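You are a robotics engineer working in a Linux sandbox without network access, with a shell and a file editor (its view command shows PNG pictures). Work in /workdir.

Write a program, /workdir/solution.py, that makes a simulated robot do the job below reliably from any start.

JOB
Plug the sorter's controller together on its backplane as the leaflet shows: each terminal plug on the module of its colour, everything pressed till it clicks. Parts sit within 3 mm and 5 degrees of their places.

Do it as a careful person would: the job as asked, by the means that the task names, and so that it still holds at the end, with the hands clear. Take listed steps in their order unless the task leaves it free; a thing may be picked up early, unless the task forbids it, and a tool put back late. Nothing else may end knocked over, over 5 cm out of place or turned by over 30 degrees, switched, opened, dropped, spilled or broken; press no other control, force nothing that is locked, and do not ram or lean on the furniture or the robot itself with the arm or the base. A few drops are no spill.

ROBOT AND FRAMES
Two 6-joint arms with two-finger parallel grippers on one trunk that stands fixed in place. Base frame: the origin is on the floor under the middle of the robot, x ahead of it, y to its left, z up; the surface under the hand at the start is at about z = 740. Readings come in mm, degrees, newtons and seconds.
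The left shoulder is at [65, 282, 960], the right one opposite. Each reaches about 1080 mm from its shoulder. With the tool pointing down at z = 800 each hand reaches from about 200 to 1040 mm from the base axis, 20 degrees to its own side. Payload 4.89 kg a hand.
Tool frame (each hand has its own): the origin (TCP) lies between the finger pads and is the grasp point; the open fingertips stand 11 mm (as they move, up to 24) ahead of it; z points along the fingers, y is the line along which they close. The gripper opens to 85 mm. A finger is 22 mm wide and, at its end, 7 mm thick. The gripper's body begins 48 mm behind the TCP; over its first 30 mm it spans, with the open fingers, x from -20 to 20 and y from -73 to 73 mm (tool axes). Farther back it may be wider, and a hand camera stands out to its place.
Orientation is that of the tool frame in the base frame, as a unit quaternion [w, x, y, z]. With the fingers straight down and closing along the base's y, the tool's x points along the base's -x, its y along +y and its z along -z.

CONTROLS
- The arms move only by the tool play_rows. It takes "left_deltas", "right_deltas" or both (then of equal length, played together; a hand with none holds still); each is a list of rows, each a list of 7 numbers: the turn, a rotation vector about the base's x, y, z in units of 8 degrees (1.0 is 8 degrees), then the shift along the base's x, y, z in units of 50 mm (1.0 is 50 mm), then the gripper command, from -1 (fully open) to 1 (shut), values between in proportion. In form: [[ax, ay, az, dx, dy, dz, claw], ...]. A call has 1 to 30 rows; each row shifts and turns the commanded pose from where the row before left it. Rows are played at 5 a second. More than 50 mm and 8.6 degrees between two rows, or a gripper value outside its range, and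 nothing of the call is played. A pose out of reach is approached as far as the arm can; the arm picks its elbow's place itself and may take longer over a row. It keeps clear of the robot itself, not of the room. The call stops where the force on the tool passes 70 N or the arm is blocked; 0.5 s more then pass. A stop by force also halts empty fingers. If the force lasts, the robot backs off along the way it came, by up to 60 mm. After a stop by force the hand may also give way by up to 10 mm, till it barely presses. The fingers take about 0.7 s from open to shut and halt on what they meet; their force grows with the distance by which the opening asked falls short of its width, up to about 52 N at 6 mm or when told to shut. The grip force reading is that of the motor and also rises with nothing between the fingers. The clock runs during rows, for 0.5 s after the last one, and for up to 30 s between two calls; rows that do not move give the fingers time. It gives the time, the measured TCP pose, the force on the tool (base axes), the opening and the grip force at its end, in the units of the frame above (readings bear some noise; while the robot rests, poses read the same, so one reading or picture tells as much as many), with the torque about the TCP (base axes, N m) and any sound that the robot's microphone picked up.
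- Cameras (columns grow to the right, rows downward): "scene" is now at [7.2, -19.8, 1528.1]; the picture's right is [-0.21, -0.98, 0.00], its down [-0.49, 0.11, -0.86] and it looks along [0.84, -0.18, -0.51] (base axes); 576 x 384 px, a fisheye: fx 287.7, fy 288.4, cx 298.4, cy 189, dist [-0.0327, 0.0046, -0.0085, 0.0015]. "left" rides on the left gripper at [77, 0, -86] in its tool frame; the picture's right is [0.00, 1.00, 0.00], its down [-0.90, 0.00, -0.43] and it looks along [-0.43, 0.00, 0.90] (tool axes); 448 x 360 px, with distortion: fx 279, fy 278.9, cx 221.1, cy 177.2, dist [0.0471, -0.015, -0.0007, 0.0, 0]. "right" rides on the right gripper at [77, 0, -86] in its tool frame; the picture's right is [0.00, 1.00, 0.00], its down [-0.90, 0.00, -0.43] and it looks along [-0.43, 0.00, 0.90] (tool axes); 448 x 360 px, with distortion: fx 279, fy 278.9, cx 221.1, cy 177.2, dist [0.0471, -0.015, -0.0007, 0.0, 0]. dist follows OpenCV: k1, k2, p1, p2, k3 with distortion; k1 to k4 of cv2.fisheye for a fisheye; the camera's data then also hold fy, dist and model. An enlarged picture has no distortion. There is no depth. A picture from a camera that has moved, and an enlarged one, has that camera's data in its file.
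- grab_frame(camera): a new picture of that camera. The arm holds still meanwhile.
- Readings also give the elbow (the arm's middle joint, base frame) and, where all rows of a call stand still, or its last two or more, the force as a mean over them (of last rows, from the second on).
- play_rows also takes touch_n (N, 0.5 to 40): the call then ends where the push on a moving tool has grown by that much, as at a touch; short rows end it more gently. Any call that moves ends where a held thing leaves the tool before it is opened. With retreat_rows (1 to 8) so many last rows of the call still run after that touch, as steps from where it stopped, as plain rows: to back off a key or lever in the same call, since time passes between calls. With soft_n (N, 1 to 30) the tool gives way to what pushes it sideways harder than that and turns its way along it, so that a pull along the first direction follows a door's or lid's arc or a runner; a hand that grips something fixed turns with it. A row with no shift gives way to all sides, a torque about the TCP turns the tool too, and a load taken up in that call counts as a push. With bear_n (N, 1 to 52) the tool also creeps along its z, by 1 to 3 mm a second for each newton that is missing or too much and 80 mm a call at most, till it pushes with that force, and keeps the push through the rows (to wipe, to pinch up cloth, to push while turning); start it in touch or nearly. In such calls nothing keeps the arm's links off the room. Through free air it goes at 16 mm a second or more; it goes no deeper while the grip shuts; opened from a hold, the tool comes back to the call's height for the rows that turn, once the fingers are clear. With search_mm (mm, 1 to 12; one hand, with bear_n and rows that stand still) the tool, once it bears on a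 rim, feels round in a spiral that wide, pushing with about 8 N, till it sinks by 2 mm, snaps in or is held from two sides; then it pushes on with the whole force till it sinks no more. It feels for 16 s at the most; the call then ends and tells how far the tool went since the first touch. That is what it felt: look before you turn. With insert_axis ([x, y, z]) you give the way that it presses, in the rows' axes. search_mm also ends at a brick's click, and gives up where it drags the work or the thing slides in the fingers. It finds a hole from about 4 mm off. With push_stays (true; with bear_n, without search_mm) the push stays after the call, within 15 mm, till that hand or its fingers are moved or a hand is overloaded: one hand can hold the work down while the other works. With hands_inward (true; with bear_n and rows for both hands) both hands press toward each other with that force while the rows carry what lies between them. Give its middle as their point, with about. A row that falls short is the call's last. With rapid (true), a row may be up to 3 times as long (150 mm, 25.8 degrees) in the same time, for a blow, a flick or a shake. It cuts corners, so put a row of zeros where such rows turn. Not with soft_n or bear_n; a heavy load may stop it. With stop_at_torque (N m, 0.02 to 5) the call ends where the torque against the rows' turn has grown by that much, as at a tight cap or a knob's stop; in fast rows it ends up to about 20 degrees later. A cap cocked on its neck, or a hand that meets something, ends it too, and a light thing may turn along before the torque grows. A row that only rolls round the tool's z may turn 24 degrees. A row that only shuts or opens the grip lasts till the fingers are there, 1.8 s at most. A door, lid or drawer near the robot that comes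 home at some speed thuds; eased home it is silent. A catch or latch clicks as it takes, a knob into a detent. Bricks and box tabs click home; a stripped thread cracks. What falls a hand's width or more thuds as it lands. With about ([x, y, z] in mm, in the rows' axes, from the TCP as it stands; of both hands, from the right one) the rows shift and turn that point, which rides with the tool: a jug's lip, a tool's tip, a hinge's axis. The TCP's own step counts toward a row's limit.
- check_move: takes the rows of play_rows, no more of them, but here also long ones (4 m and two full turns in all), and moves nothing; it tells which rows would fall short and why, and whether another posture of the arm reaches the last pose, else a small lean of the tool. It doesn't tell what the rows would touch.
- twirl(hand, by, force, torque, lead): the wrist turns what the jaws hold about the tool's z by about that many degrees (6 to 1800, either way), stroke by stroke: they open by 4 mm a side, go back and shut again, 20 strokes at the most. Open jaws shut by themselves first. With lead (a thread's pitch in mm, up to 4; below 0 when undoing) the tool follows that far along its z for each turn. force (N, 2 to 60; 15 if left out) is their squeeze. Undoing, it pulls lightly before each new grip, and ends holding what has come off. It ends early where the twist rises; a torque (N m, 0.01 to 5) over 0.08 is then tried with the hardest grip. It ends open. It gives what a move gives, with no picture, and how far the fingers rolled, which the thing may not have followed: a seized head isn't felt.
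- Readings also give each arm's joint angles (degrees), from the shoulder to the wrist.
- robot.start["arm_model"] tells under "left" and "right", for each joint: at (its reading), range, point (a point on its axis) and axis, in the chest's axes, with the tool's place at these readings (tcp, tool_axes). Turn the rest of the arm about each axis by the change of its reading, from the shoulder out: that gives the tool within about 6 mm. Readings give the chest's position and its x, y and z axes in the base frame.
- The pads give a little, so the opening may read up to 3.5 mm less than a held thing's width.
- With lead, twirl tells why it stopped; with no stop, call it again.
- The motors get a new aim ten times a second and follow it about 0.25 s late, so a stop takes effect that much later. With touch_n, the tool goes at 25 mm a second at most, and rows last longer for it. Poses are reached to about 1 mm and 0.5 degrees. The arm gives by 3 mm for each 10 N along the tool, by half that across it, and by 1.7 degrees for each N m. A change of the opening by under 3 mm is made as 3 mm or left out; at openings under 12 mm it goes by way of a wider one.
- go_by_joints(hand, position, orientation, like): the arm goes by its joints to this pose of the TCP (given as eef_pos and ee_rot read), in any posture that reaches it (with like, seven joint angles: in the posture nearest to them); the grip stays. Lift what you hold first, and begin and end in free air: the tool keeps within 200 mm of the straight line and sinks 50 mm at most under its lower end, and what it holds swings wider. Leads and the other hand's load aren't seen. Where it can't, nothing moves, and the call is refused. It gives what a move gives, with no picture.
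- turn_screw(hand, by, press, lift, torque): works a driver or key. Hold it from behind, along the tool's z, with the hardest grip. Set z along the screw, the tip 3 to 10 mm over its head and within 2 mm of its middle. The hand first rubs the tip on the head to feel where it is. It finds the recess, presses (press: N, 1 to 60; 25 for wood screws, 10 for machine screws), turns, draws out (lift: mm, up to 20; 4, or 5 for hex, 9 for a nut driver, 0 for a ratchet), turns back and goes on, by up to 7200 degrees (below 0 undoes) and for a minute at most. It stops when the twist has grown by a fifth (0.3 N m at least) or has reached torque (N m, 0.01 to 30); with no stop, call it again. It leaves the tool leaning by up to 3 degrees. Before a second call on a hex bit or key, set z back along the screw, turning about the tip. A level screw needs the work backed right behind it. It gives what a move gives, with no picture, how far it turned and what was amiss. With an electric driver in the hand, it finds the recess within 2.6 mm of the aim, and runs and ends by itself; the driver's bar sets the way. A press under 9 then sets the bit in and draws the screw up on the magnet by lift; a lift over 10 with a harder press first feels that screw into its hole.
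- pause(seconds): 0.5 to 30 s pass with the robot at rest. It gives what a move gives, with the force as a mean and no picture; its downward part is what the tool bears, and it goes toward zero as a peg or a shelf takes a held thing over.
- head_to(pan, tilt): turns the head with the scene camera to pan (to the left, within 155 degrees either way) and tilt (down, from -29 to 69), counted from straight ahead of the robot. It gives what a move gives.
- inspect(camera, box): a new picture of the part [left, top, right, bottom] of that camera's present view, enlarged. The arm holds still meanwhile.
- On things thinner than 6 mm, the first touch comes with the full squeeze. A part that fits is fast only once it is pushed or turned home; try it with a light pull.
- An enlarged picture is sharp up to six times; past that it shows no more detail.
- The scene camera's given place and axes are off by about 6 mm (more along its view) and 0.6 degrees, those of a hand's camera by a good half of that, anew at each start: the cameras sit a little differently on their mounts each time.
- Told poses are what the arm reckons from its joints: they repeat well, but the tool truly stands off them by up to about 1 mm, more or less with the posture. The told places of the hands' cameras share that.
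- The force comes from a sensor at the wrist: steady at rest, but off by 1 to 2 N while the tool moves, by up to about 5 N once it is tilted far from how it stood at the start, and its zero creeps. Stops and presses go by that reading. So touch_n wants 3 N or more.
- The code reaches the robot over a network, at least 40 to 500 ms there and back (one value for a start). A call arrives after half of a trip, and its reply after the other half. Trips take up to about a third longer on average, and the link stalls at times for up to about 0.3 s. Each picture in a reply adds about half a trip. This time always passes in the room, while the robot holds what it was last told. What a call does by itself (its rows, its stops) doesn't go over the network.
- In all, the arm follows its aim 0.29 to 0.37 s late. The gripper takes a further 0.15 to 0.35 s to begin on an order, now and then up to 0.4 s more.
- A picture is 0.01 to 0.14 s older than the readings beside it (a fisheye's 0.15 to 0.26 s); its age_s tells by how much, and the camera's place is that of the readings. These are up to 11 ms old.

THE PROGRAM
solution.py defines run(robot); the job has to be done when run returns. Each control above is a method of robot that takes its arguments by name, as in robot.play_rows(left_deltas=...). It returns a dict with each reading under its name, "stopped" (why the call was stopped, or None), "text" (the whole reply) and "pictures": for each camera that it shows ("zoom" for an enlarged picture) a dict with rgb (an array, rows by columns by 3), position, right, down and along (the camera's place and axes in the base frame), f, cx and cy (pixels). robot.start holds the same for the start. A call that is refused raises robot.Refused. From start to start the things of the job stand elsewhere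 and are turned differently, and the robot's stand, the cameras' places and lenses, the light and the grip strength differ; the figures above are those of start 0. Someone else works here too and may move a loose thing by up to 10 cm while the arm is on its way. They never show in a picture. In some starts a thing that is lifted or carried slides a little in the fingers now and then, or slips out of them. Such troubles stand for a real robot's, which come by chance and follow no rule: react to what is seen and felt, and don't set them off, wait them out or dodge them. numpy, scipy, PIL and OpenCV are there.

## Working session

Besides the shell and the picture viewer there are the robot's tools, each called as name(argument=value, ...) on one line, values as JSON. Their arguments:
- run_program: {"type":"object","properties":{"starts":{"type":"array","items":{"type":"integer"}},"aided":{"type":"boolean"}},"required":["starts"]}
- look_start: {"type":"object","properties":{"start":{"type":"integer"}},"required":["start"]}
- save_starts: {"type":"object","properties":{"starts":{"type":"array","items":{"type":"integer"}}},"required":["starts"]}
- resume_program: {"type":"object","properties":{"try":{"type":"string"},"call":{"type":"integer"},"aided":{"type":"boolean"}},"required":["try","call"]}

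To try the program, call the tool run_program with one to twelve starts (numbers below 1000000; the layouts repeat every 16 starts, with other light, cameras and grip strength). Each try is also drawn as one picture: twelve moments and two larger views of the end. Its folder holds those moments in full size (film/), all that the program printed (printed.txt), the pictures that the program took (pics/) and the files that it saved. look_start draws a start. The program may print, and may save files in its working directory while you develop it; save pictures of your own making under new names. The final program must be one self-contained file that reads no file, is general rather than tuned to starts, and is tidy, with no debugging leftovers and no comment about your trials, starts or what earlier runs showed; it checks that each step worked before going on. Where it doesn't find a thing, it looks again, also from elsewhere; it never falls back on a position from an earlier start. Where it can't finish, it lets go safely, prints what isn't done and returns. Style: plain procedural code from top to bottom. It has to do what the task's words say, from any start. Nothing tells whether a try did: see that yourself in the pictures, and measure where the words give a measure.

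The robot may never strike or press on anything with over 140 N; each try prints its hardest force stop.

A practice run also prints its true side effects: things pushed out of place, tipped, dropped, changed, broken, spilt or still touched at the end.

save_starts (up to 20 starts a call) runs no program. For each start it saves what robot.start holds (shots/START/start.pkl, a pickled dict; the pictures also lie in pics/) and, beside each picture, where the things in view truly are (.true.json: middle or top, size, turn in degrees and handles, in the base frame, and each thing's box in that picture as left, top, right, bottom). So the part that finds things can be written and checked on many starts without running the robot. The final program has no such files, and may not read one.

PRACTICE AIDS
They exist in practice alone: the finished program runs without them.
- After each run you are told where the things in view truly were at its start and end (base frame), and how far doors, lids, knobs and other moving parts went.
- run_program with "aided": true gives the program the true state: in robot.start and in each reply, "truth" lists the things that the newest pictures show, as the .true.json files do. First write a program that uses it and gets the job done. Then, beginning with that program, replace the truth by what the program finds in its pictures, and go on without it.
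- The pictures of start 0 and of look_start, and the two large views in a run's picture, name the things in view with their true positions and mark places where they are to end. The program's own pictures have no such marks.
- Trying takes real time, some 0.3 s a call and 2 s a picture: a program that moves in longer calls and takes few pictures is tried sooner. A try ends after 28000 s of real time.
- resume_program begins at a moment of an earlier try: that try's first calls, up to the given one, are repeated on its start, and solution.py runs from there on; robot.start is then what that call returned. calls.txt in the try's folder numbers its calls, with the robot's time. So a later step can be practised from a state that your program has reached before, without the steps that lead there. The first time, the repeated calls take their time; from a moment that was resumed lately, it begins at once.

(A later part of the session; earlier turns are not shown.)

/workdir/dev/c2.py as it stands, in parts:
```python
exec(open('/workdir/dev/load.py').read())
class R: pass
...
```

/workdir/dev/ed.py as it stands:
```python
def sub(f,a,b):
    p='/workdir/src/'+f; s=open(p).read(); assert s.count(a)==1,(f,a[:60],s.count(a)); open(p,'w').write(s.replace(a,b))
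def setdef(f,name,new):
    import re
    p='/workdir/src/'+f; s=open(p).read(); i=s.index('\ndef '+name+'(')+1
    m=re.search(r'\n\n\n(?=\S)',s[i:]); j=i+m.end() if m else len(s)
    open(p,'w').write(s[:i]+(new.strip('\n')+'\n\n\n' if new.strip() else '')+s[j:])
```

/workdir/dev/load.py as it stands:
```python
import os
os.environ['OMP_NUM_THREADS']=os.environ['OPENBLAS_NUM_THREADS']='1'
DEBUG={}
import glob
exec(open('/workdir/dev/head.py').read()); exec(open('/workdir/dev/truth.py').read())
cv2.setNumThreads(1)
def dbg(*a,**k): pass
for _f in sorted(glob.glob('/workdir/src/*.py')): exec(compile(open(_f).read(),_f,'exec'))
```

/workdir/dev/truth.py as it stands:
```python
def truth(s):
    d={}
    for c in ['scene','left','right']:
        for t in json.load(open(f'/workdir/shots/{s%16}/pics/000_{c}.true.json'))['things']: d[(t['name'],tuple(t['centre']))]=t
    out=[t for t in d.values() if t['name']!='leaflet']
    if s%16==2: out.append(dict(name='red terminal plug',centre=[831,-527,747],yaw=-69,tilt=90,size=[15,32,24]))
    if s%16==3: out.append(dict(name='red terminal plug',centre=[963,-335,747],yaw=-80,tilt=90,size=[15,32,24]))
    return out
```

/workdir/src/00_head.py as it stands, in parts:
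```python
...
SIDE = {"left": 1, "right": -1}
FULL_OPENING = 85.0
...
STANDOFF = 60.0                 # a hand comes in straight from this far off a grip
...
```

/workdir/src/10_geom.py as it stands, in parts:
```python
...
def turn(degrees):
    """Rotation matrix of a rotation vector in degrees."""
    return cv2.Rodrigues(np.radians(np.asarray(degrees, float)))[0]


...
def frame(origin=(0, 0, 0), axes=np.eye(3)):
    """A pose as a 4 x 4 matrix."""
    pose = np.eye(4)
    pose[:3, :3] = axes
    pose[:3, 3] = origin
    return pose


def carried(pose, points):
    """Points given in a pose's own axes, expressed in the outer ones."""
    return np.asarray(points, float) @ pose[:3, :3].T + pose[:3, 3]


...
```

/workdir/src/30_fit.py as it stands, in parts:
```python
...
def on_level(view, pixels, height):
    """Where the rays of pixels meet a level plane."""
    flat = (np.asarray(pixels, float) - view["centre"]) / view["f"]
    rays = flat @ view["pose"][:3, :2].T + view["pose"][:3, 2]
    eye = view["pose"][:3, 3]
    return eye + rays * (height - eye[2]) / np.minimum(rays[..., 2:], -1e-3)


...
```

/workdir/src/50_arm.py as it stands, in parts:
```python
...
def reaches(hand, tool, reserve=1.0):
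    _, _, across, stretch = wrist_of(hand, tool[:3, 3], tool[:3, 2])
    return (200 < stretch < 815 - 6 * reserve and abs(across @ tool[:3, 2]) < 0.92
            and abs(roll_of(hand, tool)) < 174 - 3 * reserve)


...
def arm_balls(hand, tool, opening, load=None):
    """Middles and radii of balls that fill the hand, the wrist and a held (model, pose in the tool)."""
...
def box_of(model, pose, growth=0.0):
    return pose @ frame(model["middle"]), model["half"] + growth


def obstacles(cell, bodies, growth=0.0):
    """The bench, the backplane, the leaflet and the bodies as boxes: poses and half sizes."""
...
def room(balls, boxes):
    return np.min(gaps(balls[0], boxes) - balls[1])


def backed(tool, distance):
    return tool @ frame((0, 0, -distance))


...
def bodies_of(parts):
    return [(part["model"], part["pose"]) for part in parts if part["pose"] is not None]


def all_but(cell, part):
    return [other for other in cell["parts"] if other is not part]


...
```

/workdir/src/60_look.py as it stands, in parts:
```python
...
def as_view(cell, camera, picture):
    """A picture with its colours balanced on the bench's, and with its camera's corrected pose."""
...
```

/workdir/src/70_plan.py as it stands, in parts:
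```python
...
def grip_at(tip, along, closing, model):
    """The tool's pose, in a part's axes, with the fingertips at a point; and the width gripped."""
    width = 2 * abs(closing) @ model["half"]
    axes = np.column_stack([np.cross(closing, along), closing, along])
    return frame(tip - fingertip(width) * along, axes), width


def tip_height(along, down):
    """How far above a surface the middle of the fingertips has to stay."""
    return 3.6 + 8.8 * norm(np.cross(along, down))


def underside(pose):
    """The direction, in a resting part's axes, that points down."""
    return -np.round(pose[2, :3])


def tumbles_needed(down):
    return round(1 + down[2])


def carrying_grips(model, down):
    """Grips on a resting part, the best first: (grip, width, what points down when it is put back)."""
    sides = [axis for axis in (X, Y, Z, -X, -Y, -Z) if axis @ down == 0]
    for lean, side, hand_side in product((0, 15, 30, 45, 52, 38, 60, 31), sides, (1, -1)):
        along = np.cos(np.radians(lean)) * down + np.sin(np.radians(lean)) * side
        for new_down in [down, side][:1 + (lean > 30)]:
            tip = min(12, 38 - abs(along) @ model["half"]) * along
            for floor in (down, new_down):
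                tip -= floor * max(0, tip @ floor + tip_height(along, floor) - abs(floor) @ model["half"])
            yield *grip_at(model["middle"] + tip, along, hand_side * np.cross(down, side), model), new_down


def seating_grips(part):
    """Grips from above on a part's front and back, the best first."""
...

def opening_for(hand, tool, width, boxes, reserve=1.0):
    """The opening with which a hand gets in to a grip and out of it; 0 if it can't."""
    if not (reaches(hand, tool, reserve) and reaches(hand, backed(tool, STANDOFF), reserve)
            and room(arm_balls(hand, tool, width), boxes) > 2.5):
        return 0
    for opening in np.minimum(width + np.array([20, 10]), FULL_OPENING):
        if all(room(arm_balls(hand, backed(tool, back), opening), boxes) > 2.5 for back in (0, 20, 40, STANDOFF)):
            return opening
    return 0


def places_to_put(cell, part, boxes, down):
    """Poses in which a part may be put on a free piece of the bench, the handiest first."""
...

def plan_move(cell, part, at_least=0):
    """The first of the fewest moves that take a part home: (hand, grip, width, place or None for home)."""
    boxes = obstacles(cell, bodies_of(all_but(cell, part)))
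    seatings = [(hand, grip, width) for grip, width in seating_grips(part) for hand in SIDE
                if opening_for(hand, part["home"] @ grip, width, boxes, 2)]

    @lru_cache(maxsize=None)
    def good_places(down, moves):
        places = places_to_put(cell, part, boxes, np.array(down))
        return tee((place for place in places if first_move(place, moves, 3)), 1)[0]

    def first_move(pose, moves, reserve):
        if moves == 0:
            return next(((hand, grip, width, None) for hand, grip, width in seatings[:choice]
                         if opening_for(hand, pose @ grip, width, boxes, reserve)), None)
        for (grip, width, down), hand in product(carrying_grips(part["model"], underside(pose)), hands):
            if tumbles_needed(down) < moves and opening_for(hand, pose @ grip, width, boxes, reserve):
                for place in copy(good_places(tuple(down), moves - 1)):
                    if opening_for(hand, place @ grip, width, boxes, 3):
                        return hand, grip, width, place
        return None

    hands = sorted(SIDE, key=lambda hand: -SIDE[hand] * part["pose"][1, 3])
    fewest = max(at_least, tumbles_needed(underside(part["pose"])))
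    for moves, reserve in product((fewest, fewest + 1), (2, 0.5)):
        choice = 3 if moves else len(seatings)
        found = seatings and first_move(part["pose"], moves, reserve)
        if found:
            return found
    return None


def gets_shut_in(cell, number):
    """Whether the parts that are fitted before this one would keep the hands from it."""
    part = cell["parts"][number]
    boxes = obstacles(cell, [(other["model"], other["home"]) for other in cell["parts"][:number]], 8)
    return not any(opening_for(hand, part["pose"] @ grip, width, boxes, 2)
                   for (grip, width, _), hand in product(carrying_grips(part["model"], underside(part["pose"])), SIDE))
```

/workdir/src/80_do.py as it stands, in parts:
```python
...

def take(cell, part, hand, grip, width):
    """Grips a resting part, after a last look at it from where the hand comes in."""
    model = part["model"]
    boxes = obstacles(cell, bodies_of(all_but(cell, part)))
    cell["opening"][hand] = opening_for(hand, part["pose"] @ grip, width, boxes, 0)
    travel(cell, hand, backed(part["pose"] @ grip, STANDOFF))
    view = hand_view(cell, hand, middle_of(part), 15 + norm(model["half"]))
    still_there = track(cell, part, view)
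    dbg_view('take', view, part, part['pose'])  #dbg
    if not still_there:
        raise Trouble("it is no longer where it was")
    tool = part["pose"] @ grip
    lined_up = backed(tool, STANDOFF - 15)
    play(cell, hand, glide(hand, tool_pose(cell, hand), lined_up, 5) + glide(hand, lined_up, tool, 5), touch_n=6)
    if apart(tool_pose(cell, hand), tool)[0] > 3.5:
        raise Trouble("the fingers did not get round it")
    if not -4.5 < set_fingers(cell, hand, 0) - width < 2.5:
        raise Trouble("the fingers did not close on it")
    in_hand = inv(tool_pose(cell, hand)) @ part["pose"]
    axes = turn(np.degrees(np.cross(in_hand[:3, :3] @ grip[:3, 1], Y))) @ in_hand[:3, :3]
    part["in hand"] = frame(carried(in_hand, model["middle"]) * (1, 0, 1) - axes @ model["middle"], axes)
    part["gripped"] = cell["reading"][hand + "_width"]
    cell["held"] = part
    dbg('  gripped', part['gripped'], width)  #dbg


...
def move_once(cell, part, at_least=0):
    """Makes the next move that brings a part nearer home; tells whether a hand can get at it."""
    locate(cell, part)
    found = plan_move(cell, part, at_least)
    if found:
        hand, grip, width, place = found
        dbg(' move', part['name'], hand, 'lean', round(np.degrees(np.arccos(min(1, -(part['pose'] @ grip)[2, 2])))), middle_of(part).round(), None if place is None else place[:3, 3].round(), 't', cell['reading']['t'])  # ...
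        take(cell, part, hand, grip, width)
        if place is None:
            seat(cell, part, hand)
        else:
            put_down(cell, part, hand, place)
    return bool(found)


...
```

```bash
cd /workdir; python3 - <<'E'
exec(open('/workdir/dev/ed.py').read())
setdef('70_plan.py','carrying_grips','''
def carrying_grips(model, down, depths=(12,)):
    """Grips on a resting part, the best first: (grip, width, what points down when it is put back).

    depths tells how far the fingertips may reach past the part's middle.
    """
    sides = [axis for axis in (X, Y, Z, -X, -Y, -Z) if axis @ down == 0]
    for depth, lean, side, hand_side in product(depths, (0, 15, 25, 45, 52, 38, 31, 59), sides, (1, -1)):
        along = np.cos(np.radians(lean)) * down + np.sin(np.radians(lean)) * side
        extent = abs(along) @ model["half"]
        for new_down in [down, side][:1 + (lean > 30)]:
            tip = np.clip(depth, min(14, 1.2 * extent) - extent, 38 - extent) * along
            for floor in (down, new_down):
                tip -= floor * max(0, tip @ floor + tip_height(along, floor) - abs(floor) @ model["half"])
            yield *grip_at(model["middle"] + tip, along, hand_side * np.cross(down, side), model), new_down
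''')
setdef('70_plan.py','opening_for','''
def opening_for(hand, tool, width, boxes, reserve=1.0, body=None):
    """The opening with which a hand gets in to a grip, round a body, and out of it; 0 if it can't."""
    if not (reaches(hand, tool, reserve) and reaches(hand, backed(tool, STANDOFF), reserve)
            and room(arm_balls(hand, tool, width), boxes) > 2.5):
        return 0
    if body:
        boxes = [np.concatenate([many, [one]]) for many, one in zip(boxes, box_of(*body))]
    for opening in np.minimum(width + np.array([20, 10, 32]), FULL_OPENING):
        if all(room(arm_balls(hand, backed(tool, back), opening), boxes) > 2.5 for back in (0, 20, 40, STANDOFF)):
            return opening
    return 0
''')
setdef('70_plan.py','plan_move','''
def plan_move(cell, part, at_least=0):
    """The first of the fewest moves that take a part home: hand, grip, opening and where to put it.

    Where no square grip will do, the hand may stretch farther, grip less deeply, and come in
    askew, so that the closing fingers turn the part.
    """
    model, boxes = part["model"], obstacles(cell, bodies_of(all_but(cell, part)))
    hands = sorted(SIDE, key=lambda hand: -SIDE[hand] * part["pose"][1, 3])
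    seatings = [(hand, grip, width) for grip, width in seating_grips(part) for hand in SIDE
                if opening_for(hand, part["home"] @ grip, width, boxes, 2)]

    def last_move(pose, choices, reserve):
        for hand, grip, width in choices:
            opening = opening_for(hand, pose @ grip, width, boxes, reserve)
            if opening:
                return hand, grip, opening, None
        return None

    @lru_cache(maxsize=None)
    def good_places(down, moves):
        return tee((place for place in places_to_put(cell, part, boxes, np.array(down))
                    if (first_move(place, moves, 3) if moves else last_move(place, seatings[:3], 3))), 1)[0]

    def first_move(pose, moves, reserve, depths=(12,), skew=0):
        askew = frame(model["middle"], turn(skew * underside(pose))) @ frame(-model["middle"])
        for (grip, width, down), hand in product(carrying_grips(model, underside(pose), depths), hands):
            opening = (tumbles_needed(down) < moves
                       and opening_for(hand, pose @ askew @ grip, width, boxes, reserve, (model, pose)))
            for place in copy(good_places(tuple(down), moves - 1)) if opening else ():
                if opening_for(hand, place @ grip, width, boxes, 3):
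                    return hand, askew @ grip, opening, place
        return None

    fewest = max(at_least, tumbles_needed(underside(part["pose"])))
    found = last_move(part["pose"], seatings[:12], 1) if fewest == 0 else None
    tries = [(max(fewest, 1), 2), (fewest + 1, 2)]
    tries += [(fewest + 1, 0.4, (12, 0, -12), skew) for skew in (0, 8, -8, 16, -16, 24, -24)]
    for options in tries if seatings else ():
        found = found or first_move(part["pose"], *options)
    return found
''')
sub('80_do.py','''def take(cell, part, hand, grip, width):''','def take(cell, part, hand, grip, opening):')
sub('80_do.py','''    model = part["model"]
    boxes = obstacles(cell, bodies_of(all_but(cell, part)))
    cell["opening"][hand] = opening_for(hand, part["pose"] @ grip, width, boxes, 0)
''','''    model, closing = part["model"], np.round(grip[:3, 1])
    width = 2 * abs(closing) @ model["half"]
    cell["opening"][hand] = opening
''')
sub('80_do.py','in_hand[:3, :3] @ grip[:3, 1]','in_hand[:3, :3] @ closing')
sub('80_do.py','hand, grip, width, place = found','hand, grip, opening, place = found')
sub('80_do.py','take(cell, part, hand, grip, width)','take(cell, part, hand, grip, opening)')
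exec(open('/workdir/dev/load.py').read())
LL=pickle.load(open(f'/workdir/runs/007_start4/log.pkl','rb')); cell=pickle.load(open('/tmp/cell4.pkl','rb'))
v0,v8=[as_view(cell,'scene',LL[i]['pic']) for i in (0,8)]
print(carried(inv(cell['leaflet'][1]),[on_level(v0,(103,243),740),on_level(v8,(119,240),740),on_level(v0,(400,249),740)]).round(),cell['leaflet'][0]['middle'],cell['leaflet'][0]['half'], carried(inv(cell['leaflet'][1]),(1153,-32,873)))
E
```

```text
[[-280.   18.   -1.]
 [ 141.   17.   -1.]
 [ -14.   18.   -1.]] [-70.  45. 140.] [215.  45. 140.] [-72.23753462 106.07564829 132.28436884]
```

```bash
cd /workdir; ls; ls src dev runs | head -80; wc -l src/*; cat src/00_head.py src/10_geom.py src/20_shapes.py src/25_models.py
```

```text
build.py
dev
mont.py
pics
runs
shots
solution.py
src
start0
dev:
c1.py
c2.py
dbg.py
ed.py
head.py
kin.py
lib0.py
load.py
m1.py
m2.py
m3.py
measure.py
ortho.py
t1.py
t2.py
t3.py
t4.py
truth.py

runs:
002_start1
003_start0
004_start1
004_start2
004_start3
005_start0
006_start0
007_start10
007_start14
007_start4
007_start5
007_start7
007_start8
008_start0
008_start4
008_start9
010_start1
010_start14
010_start18
010_start3
010_start32
010_start5

src:
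00_head.py
10_geom.py
20_shapes.py
25_models.py
30_fit.py
40_find.py
50_arm.py
60_look.py
70_plan.py
80_do.py
90_run.py
   46 src/00_head.py
   50 src/10_geom.py
   63 src/20_shapes.py
   70 src/25_models.py
  161 src/30_fit.py
  239 src/40_find.py
  199 src/50_arm.py
  270 src/60_look.py
  131 src/70_plan.py
  191 src/80_do.py
   49 src/90_run.py
 1469 total
"""Plugs the sorter's controller together on its backplane, in the leaflet's order.

The head camera finds the backplane and the loose parts; the hand cameras are calibrated
on the backplane and measure each part before it is taken. A part that lies on its side is
stood up on the bench, taken again from above, set on its place and pressed till it clicks.

Lengths are in mm, angles in degrees, poses are 4 x 4 matrices in the base frame. The own axes
of the backplane and of every part, as fitted: x along the row of modules, y to the back, z up.
"""
from copy import copy
from functools import lru_cache
from itertools import product, tee

import cv2
import numpy as np
from numpy.lib.stride_tricks import sliding_window_view
from numpy.linalg import inv, norm
from scipy import ndimage
from scipy.optimize import least_squares
from scipy.spatial.transform import Rotation

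# What the leaflet shows: modules (colour, width, place along the row), plugs, relays.
MODULES = [("grey", 50, -97.8), ("teal", 46, -48.2), ("blue", 30, -8.6), ("red", 30, 23.0),
           ("green", 30, 54.6), ("yellow", 30, 86.2), ("black", 20, 112.8)]
PLUGS = ["grey", "blue", "red", "green", "yellow"]
RELAYS = [("orange", -78), ("white", -26), ("orange", 26), ("orange", 78)]

BOARD_LEVEL = 18.0              # modules sit this far above the bench
SOCKET_ROW, SOCKET_LEVEL = -86.0, 22.8
HEADER_SEAT = (0.0, 6.8, 57.8)  # where a plug's nose ends up, in its module's axes
ENGAGEMENT = 7.5                # how far every part slides onto its connector

BENCH_COLOUR = np.array([165, 190, 212], np.float32)      # pictures are balanced to this
USUAL_BALANCE = np.array([0.96, 1.0, 1.05], np.float32)    # for where the bench is overexposed
HUES = {"teal": 187, "blue": 219, "red": 357, "green": 142, "yellow": 49, "orange": 22}

SIDE = {"left": 1, "right": -1}
FULL_OPENING = 85.0
CRUISING_HEIGHT = 60.0          # hands and what they carry cross the bench at least this high
STANDOFF = 60.0                 # a hand comes in straight from this far off a grip


class Trouble(Exception):
    """A step did not work."""


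# ---------------------------------------------------------------- geometry

X, Y, Z = np.eye(3)


def turn(degrees):
    """Rotation matrix of a rotation vector in degrees."""
    return cv2.Rodrigues(np.radians(np.asarray(degrees, float)))[0]


def turn_of(matrix):
    """Rotation vector, in degrees, of a rotation matrix."""
    return np.degrees(Rotation.from_matrix(matrix[:3, :3]).as_rotvec())


def frame(origin=(0, 0, 0), axes=np.eye(3)):
    """A pose as a 4 x 4 matrix."""
    pose = np.eye(4)
    pose[:3, :3] = axes
    pose[:3, 3] = origin
    return pose


def carried(pose, points):
    """Points given in a pose's own axes, expressed in the outer ones."""
    return np.asarray(points, float) @ pose[:3, :3].T + pose[:3, 3]


def shifted(pose, step):
    return frame(step) @ pose


def nudged(pose, change):
    """The pose shifted by change[:3] and turned about its origin by change[3:]."""
    return frame(pose[:3, 3] + change[:3], turn(change[3:]) @ pose[:3, :3])


def apart(one, other):
    """Distance and angle between two poses."""
    return norm(one[:3, 3] - other[:3, 3]), norm(turn_of(inv(one) @ other))


def unit(vectors):
    return vectors / (norm(vectors, axis=-1, keepdims=True) + 1e-12)


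def heading(vector):
    return np.degrees(np.arctan2(vector[1], vector[0]))


# ------------------------------------------------------------------ shapes

def ring(width, depth, z, front=0.0, back=0.0, x=0.0, y=0.0):
    """A level rectangle with its front and back corners cut off."""
    a, b = width / 2, depth / 2
    outline = [(-a + front, -b), (a - front, -b), (a, -b + front), (a, b - back),
               (a - back, b), (-a + back, b), (-a, b - back), (-a, -b + front)]
    return np.array([(x + u, y + v, z) for u, v in outline])


def cap(outline, paint):
    """The flat face inside a ring, as quadrilaterals."""
    return [(outline[list(quad)], paint) for quad in ((0, 1, 2, 7), (7, 2, 3, 6), (6, 3, 4, 5))]


def loft(rings, paint, top_paint=None):
    """The skin over a stack of rings, closed at both ends."""
    faces = cap(rings[0][::-1], paint) + cap(rings[-1], top_paint or paint)
    for low, high in zip(rings, rings[1:]):
        faces += [(np.array([low[i - 1], low[i], high[i], high[i - 1]]), paint) for i in range(8)]
    return faces


def block(width, depth, bottom, top, bevel, paint, x=0.0, y=0.0):
    """A box with bevelled edges."""
    inner = width - 2 * bevel, depth - 2 * bevel
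    return loft([ring(*inner, bottom, 0, 0, x, y), ring(width, depth, bottom + bevel, bevel, bevel, x, y),
                 ring(width, depth, top - bevel, bevel, bevel, x, y), ring(*inner, top, 0, 0, x, y)], paint)


def patch(width, depth, x, y, z, paint):
    return cap(ring(width, depth, z, 0, 0, x, y), paint)


def disc(diameter, x, y, z, paint):
    return cap(ring(diameter, diameter, z, 0.293 * diameter, 0.293 * diameter, x, y), paint)


def moved(faces, pose):
    return [(carried(pose, quad), paint) for quad, paint in faces]


def build(faces):
    """A model: its quadrilaterals, grouped into flat surfaces, and the edges of those."""
    quads = np.array([quad for quad, _ in faces])
    areas = np.cross(quads[:, 2] - quads[:, 0], quads[:, 3] - quads[:, 1])
    real = np.flatnonzero(norm(areas, axis=1) > 1e-6)
    normals = unit(areas)
    surfaces, surface, edges = {}, [], {}
    for k in real:
        plane = (faces[k][1], *normals[k].round(2), round(normals[k] @ quads[k, 0], 2))
        surface.append(surfaces.setdefault(plane, len(surfaces)))
        for i in range(4):
            ends = tuple(sorted(map(tuple, quads[k, [i - 1, i]].round(3))))
            edges.setdefault(ends, []).append(surface[-1])
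    edges = np.array([ends for ends, sides in edges.items() if len(set(sides)) == len(sides)])
    low, high = quads.min((0, 1)), quads.max((0, 1))
    return {"quads": quads[real], "normals": normals[real], "surface": np.array(surface),
            "paint": [plane[0] for plane in surfaces],
            "edges": edges[norm(edges[:, 0] - edges[:, 1], axis=1) > 1.6],
            "middle": (low + high) / 2, "half": (high - low) / 2}


def module_model(colour, width):
    front, back = frame(axes=turn(90 * X)), frame(axes=turn(180 * Z) @ turn(90 * X))
    label = min(31, max(14, width - 8))
    faces = block(width, 58, 0, 8.8, 0, "dark") + block(width, 58, 8.8, 57.8, 1.2, "body")
    faces += cap(ring(11, 32, -0.05, 3.5)[::-1], "hole")
    faces += patch(label, 9, 0, -21.5, 58, "bright") + moved(patch(label, 11, 0, 45.7, 29.2, "bright"), front)
    for row, side in product(range(5), (front, back)):
        faces += moved(patch(width - 8, 1.3, 0, 16.3 + 4 * row, 29.2, "vent"), side)
    if colour == "teal":
        faces += patch(35, 22, 0, 3, 58, "dark")
        faces += [face for x in (-12.6, -4.2, 4.2, 12.6) for face in disc(5.4, x, 21.2, 58.6, "dark")]
    if colour in PLUGS:
        y = HEADER_SEAT[1]
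        faces += loft([ring(18.5, 36, 57.8, y=y), ring(18.5, 36, 64.7, y=y), ring(15.6, 32.7, 64.7, 4.2, y=y),
                       ring(13.3, 30.3, 63.5, 3.5, y=y), ring(13.3, 30.3, 57.9, 3.5, y=y)], "dark", "hole")
    return build(faces)


def keyed_foot(width, depth, cut, paint):
    return loft([ring(width - 2.1, depth - 2.1, 0, cut - 0.6), ring(width, depth, 1, cut),
                 ring(width, depth, 7.45, cut)], paint)


def plug_model():
    faces = keyed_foot(13, 30, 3.5, "body") + block(15, 32, 7.45, 24, 0.8, "body")
    for y in (-11.4, -3.8, 3.8, 11.4):
        faces += disc(4.75, 3.15, y, 24.15, "screw") + patch(4.4, 4.4, -3.4, y, 24.1, "dark")
    return build(faces)


def relay_model():
    return build(keyed_foot(19, 25, 4, "dark") + block(22, 28, 7.45, 41.95, 1.4, "body")
                 + block(7, 4.9, 41.95, 42.4, 0, "blue", y=6.6))


@lru_cache(maxsize=None)
def backplane_model():
    faces = loft([ring(297, 173, z, 2.5, 2.5, y=-35.5) for z in (0, 9)], "bright")
    faces += block(222, 33, 9.01, 13, 0, "metal", y=SOCKET_ROW - 0.5)
    faces += block(259.7, 58.8, 9.01, 17.8, 0, "dark") + patch(247.8, 38.1, 0, 0, 18.05, "body")
    wall = loft([ring(259.7, 5.5, 9.01, y=32.2), ring(259.7, 5.5, 23.2, y=32.2), ring(259.7, 3, 29.7, y=33.45)], "dark")
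    faces += wall + moved(wall, frame(axes=turn(180 * Z)))
    for _, _, x in MODULES:
        faces += loft([ring(9.05, 30, 18, 3, x=x), ring(9.05, 30, 24.5, 3, x=x), ring(6.45, 27.4, 25.8, 2.2, x=x)], "dark")
    for _, x in RELAYS:
        socket = block(27.6, 51.5, 13, 22.7, 0.5, "dark")
        socket += loft([ring(27.1, 34.2, 22.7), ring(27.1, 34.2, 29.75), ring(21.85, 27.8, 29.75, 4.8),
                        ring(19.35, 25.3, 28.5, 4.05), ring(19.35, 25.3, 23, 4.05)], "dark", "metal")
        for u, v in product((-8, 0, 8), (-22, 22)):
            socket += disc(4.6, u, v, 23.4, "screw")
        faces += moved(socket, frame((x, SOCKET_ROW, 0)))
    return build(faces)


def fingertip(opening):
    """How far the fingertips stand ahead of the TCP at an opening."""
    return np.sqrt(57 ** 2 - (opening / 2 - 5.3) ** 2) - 32.7


@lru_cache(maxsize=None)
def fingers_model(opening):
    tip, gap = fingertip(opening), opening / 2
    pad = loft([ring(width, 7.5, tip - back, y=gap + 3.75) for width, back in
                ((22, 37.5), (22, 4), (19.6, 1.2), (14, 0))], "dark")
    finger = pad + block(15, 6, tip - 37.5, tip - 7, 0, "dark", y=gap + 10.5)
    finger += block(30, 30, tip - 60, tip - 38.5, 0, "dark", y=gap + 16)
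    model = build(finger + moved(finger, frame(axes=turn(180 * Z))))
    return {**model, "edges": model["edges"][model["edges"][..., 2].min(1) > tip - 38]}
```

```bash
cd /workdir; cat src/50_arm.py src/70_plan.py
```

```text
# ------------------------------------------------- reach and room of the arms

def wrist_of(hand, place, along):
    """For a tool at a place pointing along a direction: the wrist's middle, the link
    that leads to it, the elbow's axis, and how far the arm is stretched."""
    wrist = place - 242 * along
    x, y, z = wrist - (60, 420 * SIDE[hand], 960)
    swing = np.arctan2(y, x) + SIDE[hand] * np.arcsin(134 / max(np.hypot(x, y), 134))
    ahead, across = np.array([[np.cos(swing), np.sin(swing), 0], [-np.sin(swing), np.cos(swing), 0]])
    link = unit(along @ ahead * Z - along[2] * ahead)
    forearm = np.array([x, y, z]) - 100 * link
    return wrist, link, across, np.hypot(forearm @ ahead, forearm[2])


def roll_of(hand, tool):
    """The angle of the arm's last joint."""
    link = wrist_of(hand, tool[:3, 3], tool[:3, 2])[1]
    return np.degrees(np.arctan2(tool[:3, 1] @ link, -tool[:3, 0] @ link))


def rolled(hand, place, along, roll):
    """The tool's pose at a place, pointing along a direction, with the last joint at an angle."""
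    link = wrist_of(hand, place, along)[1]
    return frame(place, turn(roll * along) @ np.column_stack([-link, np.cross(link, along), along]))


def reaches(hand, tool, reserve=1.0):
    _, _, across, stretch = wrist_of(hand, tool[:3, 3], tool[:3, 2])
    return (200 < stretch < 815 - 6 * reserve and abs(across @ tool[:3, 2]) < 0.92
            and abs(roll_of(hand, tool)) < 174 - 3 * reserve)


@lru_cache(maxsize=None)
def hand_balls(opening):
    """Balls (x, y, z, radius) that fill the hand, in the tool's axes."""
    tip, gap = fingertip(opening), opening / 2
    finger = [(x, gap + 3.75, tip - 3.75 - 6 * k, 3.75) for x in (-7.25, -2.4, 2.4, 7.25) for k in range(6)]
    finger += [(x, gap + 9.5, tip - 11 - 7 * k, 4.5) for x in (-4, 4) for k in range(5)]
    finger += [(x, gap + y, tip - 47, 11) for x in (-9, 9) for y in (9, 22)]
    finger += list(np.linspace((0, gap + 22, tip - 52, 14), (0, 61, -62 - 0.28 * opening, 14), 4))
    body = [(0, y, z, 26) for y in (-24, 0, 24) for z in (-72, -92)]
    body += [(0, 0, z, 46) for z in range(-125, -240, -25)]
    body += [(80, 0, -100, 25), (50, 0, -112, 20), (-42, 0, -93, 19), (-42, 0, -111, 19)]
    return np.vstack([finger, np.array(finger) * (1, -1, 1, 1), body])


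def arm_balls(hand, tool, opening, load=None):
    """Middles and radii of balls that fill the hand, the wrist and a held (model, pose in the tool)."""
    balls = hand_balls(round(opening))
    if load:
        model, pose = load
        points = model["middle"] + np.array(list(product((-1, 0, 1), repeat=3))) * (model["half"] - 3)
        balls = np.vstack([balls, np.column_stack([carried(pose, points), np.full(27, 5)])])
    wrist, link, across, _ = wrist_of(hand, tool[:3, 3], tool[:3, 2])
    joints = [wrist, wrist - 100 * link, wrist - 100 * link + 127 * SIDE[hand] * across]
    return np.vstack([carried(tool, balls[:, :3]), joints]), np.append(balls[:, 3], [78] * 3)


def box_of(model, pose, growth=0.0):
    return pose @ frame(model["middle"]), model["half"] + growth


def obstacles(cell, bodies, growth=0.0):
    """The bench, the backplane, the leaflet and the bodies as boxes: poses and half sizes."""
    plate = cell["plate"]
    boxes = [(frame((0, 0, plate[2, 3] - 500)), (2000, 2000, 500)), box_of(*cell["leaflet"], 12),
             (plate @ frame((0, -35.5, 0)), (149, 87, 9)), (plate, (130, 35, 29.7)),
             (plate @ frame((0, SOCKET_ROW, 0)), (111, 17, 13))]
    for _, x in RELAYS:
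        boxes += [(plate @ frame((x, SOCKET_ROW, 0)), half) for half in ((14, 26, 23.4), (14, 17, 29.7))]
    boxes += [box_of(model, pose, growth) for model, pose in bodies]
    return np.array([pose for pose, _ in boxes]), np.array([half for _, half in boxes], float)


def gaps(points, boxes):
    """The distance of every point from every box."""
    poses, halves = boxes
    local = (points - poses[:, None, :3, 3]) @ poses[:, :3, :3]
    return norm(np.maximum(abs(local) - halves[:, None], 0), axis=2)


def room(balls, boxes):
    return np.min(gaps(balls[0], boxes) - balls[1])


def backed(tool, distance):
    return tool @ frame((0, 0, -distance))


# -------------------------------------------------------------------- moving

def tool_pose(cell, hand):
    w, x, y, z = cell["reading"][hand + "_ee_rot"]
    return frame(cell["reading"][hand + "_eef_pos"], Rotation.from_quat([x, y, z, w]).as_matrix())


def play(cell, hand, poses, rest=2, **options):
    """Takes a hand through poses and lets it rest for some rows; tells why it was stopped, if it was."""
    claw = 1 - 2 * min(cell["opening"][hand] / FULL_OPENING, 1)
    poses = [tool_pose(cell, hand)] + list(poses)
    rows = [[*turn_of(after @ inv(before)) / 8, *(after - before)[:3, 3] / 50, claw]
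            for before, after in zip(poses, poses[1:])]
    rows = np.array(rows + [[0] * 6 + [claw]] * rest, float).tolist()
    for first in range(0, len(rows), 30):
        cell["reading"] = cell["robot"].play_rows(**{hand + "_deltas": rows[first:first + 30]}, **options)
        dbg_reply(cell["reading"])  #dbg
        if cell["reading"]["stopped"]:
            return cell["reading"]["stopped"]
    return None


def glide(hand, start, goal, stride=40.0):
    """Poses along a straight line, turning the way that the last joint allows."""
    rolls = roll_of(hand, start), roll_of(hand, goal)

    def between(share):
        blend = (1 - share) * start + share * goal
        return rolled(hand, blend[:3, 3], unit(blend[:3, 2]), (1 - share) * rolls[0] + share * rolls[1])

    coarse = [between(share) for share in np.linspace(0, 1, 9)]
    count = int(8 * np.max([np.divide(apart(*pair), (stride, 7.5)) for pair in zip(coarse, coarse[1:])])) + 1
    return [between(k / count) for k in range(1, count + 1)]


def move(cell, hand, goal, stride=20.0):
    stopped = play(cell, hand, glide(hand, tool_pose(cell, hand), goal, stride))
    if stopped:
        raise Trouble(stopped)


def feel(cell, hand, goal, force=7.0, stride=5.0):
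    """Creeps to a pose; tells why it stopped on the way, if it did."""
    return play(cell, hand, glide(hand, tool_pose(cell, hand), goal, stride), touch_n=force)


def set_fingers(cell, hand, opening):
    cell["opening"][hand] = opening
    play(cell, hand, [], 3)
    return cell["reading"][hand + "_width"]


def bodies_of(parts):
    return [(part["model"], part["pose"]) for part in parts if part["pose"] is not None]


def all_but(cell, part):
    return [other for other in cell["parts"] if other is not part]


def find_way(cell, hand, goal):
    """The lowest way to above a pose that passes over everything on the bench."""
    start, held = tool_pose(cell, hand), cell["held"]
    load = (held["model"], held["in hand"]) if held else None
    opening = cell["reading"][hand + "_width"] if held else max(cell["opening"][hand], cell["reading"][hand + "_width"])
    boxes = obstacles(cell, bodies_of(all_but(cell, held)))
    boxes[1][0, 2] += CRUISING_HEIGHT - 10

    def clear(pose):
        return room(arm_balls(hand, pose, opening, load), boxes) > 10

    def lowest(pose):
        return next((rise for rise in range(0, 200, 5) if clear(shifted(pose, rise * Z))), 0)

    rises = lowest(start), lowest(goal)
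    for extra, detour in product(range(0, 200, 15), (False, True)):
        stops = [shifted(pose, (rise + extra) * Z) for pose, rise in zip((start, goal), rises)]
        if detour:
            stops[1:1] = [rolled(hand, np.array([660, 350 * SIDE[hand], pose[2, 3]]), pose[:3, 2], roll_of(hand, pose))
                          for pose in stops]
        way = [pose for pair in zip(stops, stops[1:]) for pose in glide(hand, *pair)]
        if all(reaches(hand, pose, 0) and clear(pose) for pose in way):
            return glide(hand, start, stops[0], 25) + way
    raise Trouble("no free way for the arm")


def travel(cell, hand, goal):
    """Takes a hand to a pose: up, across and gently down. The other hand is parked first."""
    for other in cell["out"] - {hand}:
        park(cell, other)
    cell["out"].add(hand)
    way = find_way(cell, hand, goal)
    stopped = play(cell, hand, way) or (way[-1][2, 3] > goal[2, 3] + 1 and feel(cell, hand, goal))
    if stopped:
        raise Trouble(stopped)
    if max(apart(tool_pose(cell, hand), goal)) > 2.5 and feel(cell, hand, goal):
        raise Trouble("the hand met something")
    if max(apart(tool_pose(cell, hand), goal)) > 4:
        raise Trouble("the arm fell short")


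def park(cell, hand):
    goal = rolled(hand, np.array([430, 600 * SIDE[hand], cell["plate"][2, 3] + 310]), -Z, 0)
    cell["out"].discard(hand)
    stopped = play(cell, hand, find_way(cell, hand, goal))
    if stopped:
        cell["out"].add(hand)
        raise Trouble(stopped)


# ------------------------------------------------------------------ planning

def grip_at(tip, along, closing, model):
    """The tool's pose, in a part's axes, with the fingertips at a point; and the width gripped."""
    width = 2 * abs(closing) @ model["half"]
    axes = np.column_stack([np.cross(closing, along), closing, along])
    return frame(tip - fingertip(width) * along, axes), width


def tip_height(along, down):
    """How far above a surface the middle of the fingertips has to stay."""
    return 3.6 + 8.8 * norm(np.cross(along, down))


def underside(pose):
    """The direction, in a resting part's axes, that points down."""
    return -np.round(pose[2, :3])


def tumbles_needed(down):
    return round(1 + down[2])


def carrying_grips(model, down, depths=(12,)):
    """Grips on a resting part, the best first: (grip, width, what points down when it is put back).

    depths tells how far the fingertips may reach past the part's middle.
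    """
    sides = [axis for axis in (X, Y, Z, -X, -Y, -Z) if axis @ down == 0]
    for depth, lean, side, hand_side in product(depths, (0, 15, 25, 45, 52, 38, 31, 59), sides, (1, -1)):
        along = np.cos(np.radians(lean)) * down + np.sin(np.radians(lean)) * side
        extent = abs(along) @ model["half"]
        for new_down in [down, side][:1 + (lean > 30)]:
            tip = np.clip(depth, min(14, 1.2 * extent) - extent, 38 - extent) * along
            for floor in (down, new_down):
                tip -= floor * max(0, tip @ floor + tip_height(along, floor) - abs(floor) @ model["half"])
            yield *grip_at(model["middle"] + tip, along, hand_side * np.cross(down, side), model), new_down


def seating_grips(part):
    """Grips from above on a part's front and back, the best first."""
    top, depth, rim = {"module": (57.8, 22, 12), "plug": (24, 13, 7), "relay": (42, 22, 7)}[part["sort"]]
    choices = product(range(-40, 41, 10), (-1, 1), (0, 3, 6, 9))
    for lean, side, shift in sorted(choices, key=lambda choice: abs(choice[0] - 2) + 6 * choice[1] + 2 * choice[2]):
        along = turn(lean * Y) @ -Z
        tip = np.array([shift, 0, top - depth / 2]) + along * depth / 2
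        tip[2] = max(tip[2], rim + tip_height(along, -Z))
        yield grip_at(tip, along, side * Y, part["model"])


def opening_for(hand, tool, width, boxes, reserve=1.0, body=None):
    """The opening with which a hand gets in to a grip, round a body, and out of it; 0 if it can't."""
    if not (reaches(hand, tool, reserve) and reaches(hand, backed(tool, STANDOFF), reserve)
            and room(arm_balls(hand, tool, width), boxes) > 2.5):
        return 0
    if body:
        boxes = [np.concatenate([many, [one]]) for many, one in zip(boxes, box_of(*body))]
    for opening in np.minimum(width + np.array([20, 10, 32]), FULL_OPENING):
        if all(room(arm_balls(hand, backed(tool, back), opening), boxes) > 2.5 for back in (0, 20, 40, STANDOFF)):
            return opening
    return 0


def places_to_put(cell, part, boxes, down):
    """Poses in which a part may be put on a free piece of the bench, the handiest first."""
    here, model = middle_of(part), part["model"]
    spots = cell["spots"]
    space = gaps(spots, (boxes[0][1:], boxes[1][1:])).min(0) - norm(model["half"])
    costs = (norm(spots - here, axis=1) + 0.6 * norm(spots - part["home"][:3, 3], axis=1)
             - 5 * np.minimum(space, 60) + 0.5 * spots[:, 0])
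    for point in cell["keep clear"]:
        costs += 5 * np.maximum(0, 250 - norm(spots - point, axis=1))
    level = next(axes for axes in (turn(angle * axis) for angle in (0, 90, -90, 180) for axis in (X, Y))
                 if (axes @ down)[2] < -0.9)
    used = []
    for k in np.argsort(costs):
        in_front = carried(inv(cell["plate"]), spots[k])[1] < -40
        if in_front and space[k] > 25 and len(used) < 14 and all(norm(spots[k] - other) > 90 for other in used):
            used.append(spots[k])
            places = [resting(model, turn(yaw * Z) @ level, spots[k], spots[k, 2]) for yaw in range(0, 360, 30)]
            yield from sorted(places, key=lambda place: apart(place, part["pose"])[1])


def plan_move(cell, part, at_least=0):
    """The first of the fewest moves that take a part home: hand, grip, opening and where to put it.

    Where no square grip will do, the hand may stretch farther, grip less deeply, and come in
    askew, so that the closing fingers turn the part.
    """
    model, boxes = part["model"], obstacles(cell, bodies_of(all_but(cell, part)))
    hands = sorted(SIDE, key=lambda hand: -SIDE[hand] * part["pose"][1, 3])
    seatings = [(hand, grip, width) for grip, width in seating_grips(part) for hand in SIDE
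                if opening_for(hand, part["home"] @ grip, width, boxes, 2)]

    def last_move(pose, choices, reserve):
        for hand, grip, width in choices:
            opening = opening_for(hand, pose @ grip, width, boxes, reserve)
            if opening:
                return hand, grip, opening, None
        return None

    @lru_cache(maxsize=None)
    def good_places(down, moves):
        return tee((place for place in places_to_put(cell, part, boxes, np.array(down))
                    if (first_move(place, moves, 3) if moves else last_move(place, seatings[:3], 3))), 1)[0]

    def first_move(pose, moves, reserve, depths=(12,), skew=0):
        askew = frame(model["middle"], turn(skew * underside(pose))) @ frame(-model["middle"])
        for (grip, width, down), hand in product(carrying_grips(model, underside(pose), depths), hands):
            opening = (tumbles_needed(down) < moves
                       and opening_for(hand, pose @ askew @ grip, width, boxes, reserve, (model, pose)))
            for place in copy(good_places(tuple(down), moves - 1)) if opening else ():
                if opening_for(hand, place @ grip, width, boxes, 3):
                    return hand, askew @ grip, opening, place
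        return None

    fewest = max(at_least, tumbles_needed(underside(part["pose"])))
    found = last_move(part["pose"], seatings[:12], 1) if fewest == 0 else None
    tries = [(max(fewest, 1), 2), (fewest + 1, 2)]
    tries += [(fewest + 1, 0.4, (12, 0, -12), skew) for skew in (0, 8, -8, 16, -16, 24, -24)]
    for options in tries if seatings else ():
        found = found or first_move(part["pose"], *options)
    return found


def gets_shut_in(cell, number):
    """Whether the parts that are fitted before this one would keep the hands from it."""
    part = cell["parts"][number]
    boxes = obstacles(cell, [(other["model"], other["home"]) for other in cell["parts"][:number]], 8)
    return not any(opening_for(hand, part["pose"] @ grip, width, boxes, 2)
                   for (grip, width, _), hand in product(carrying_grips(part["model"], underside(part["pose"])), SIDE))
```

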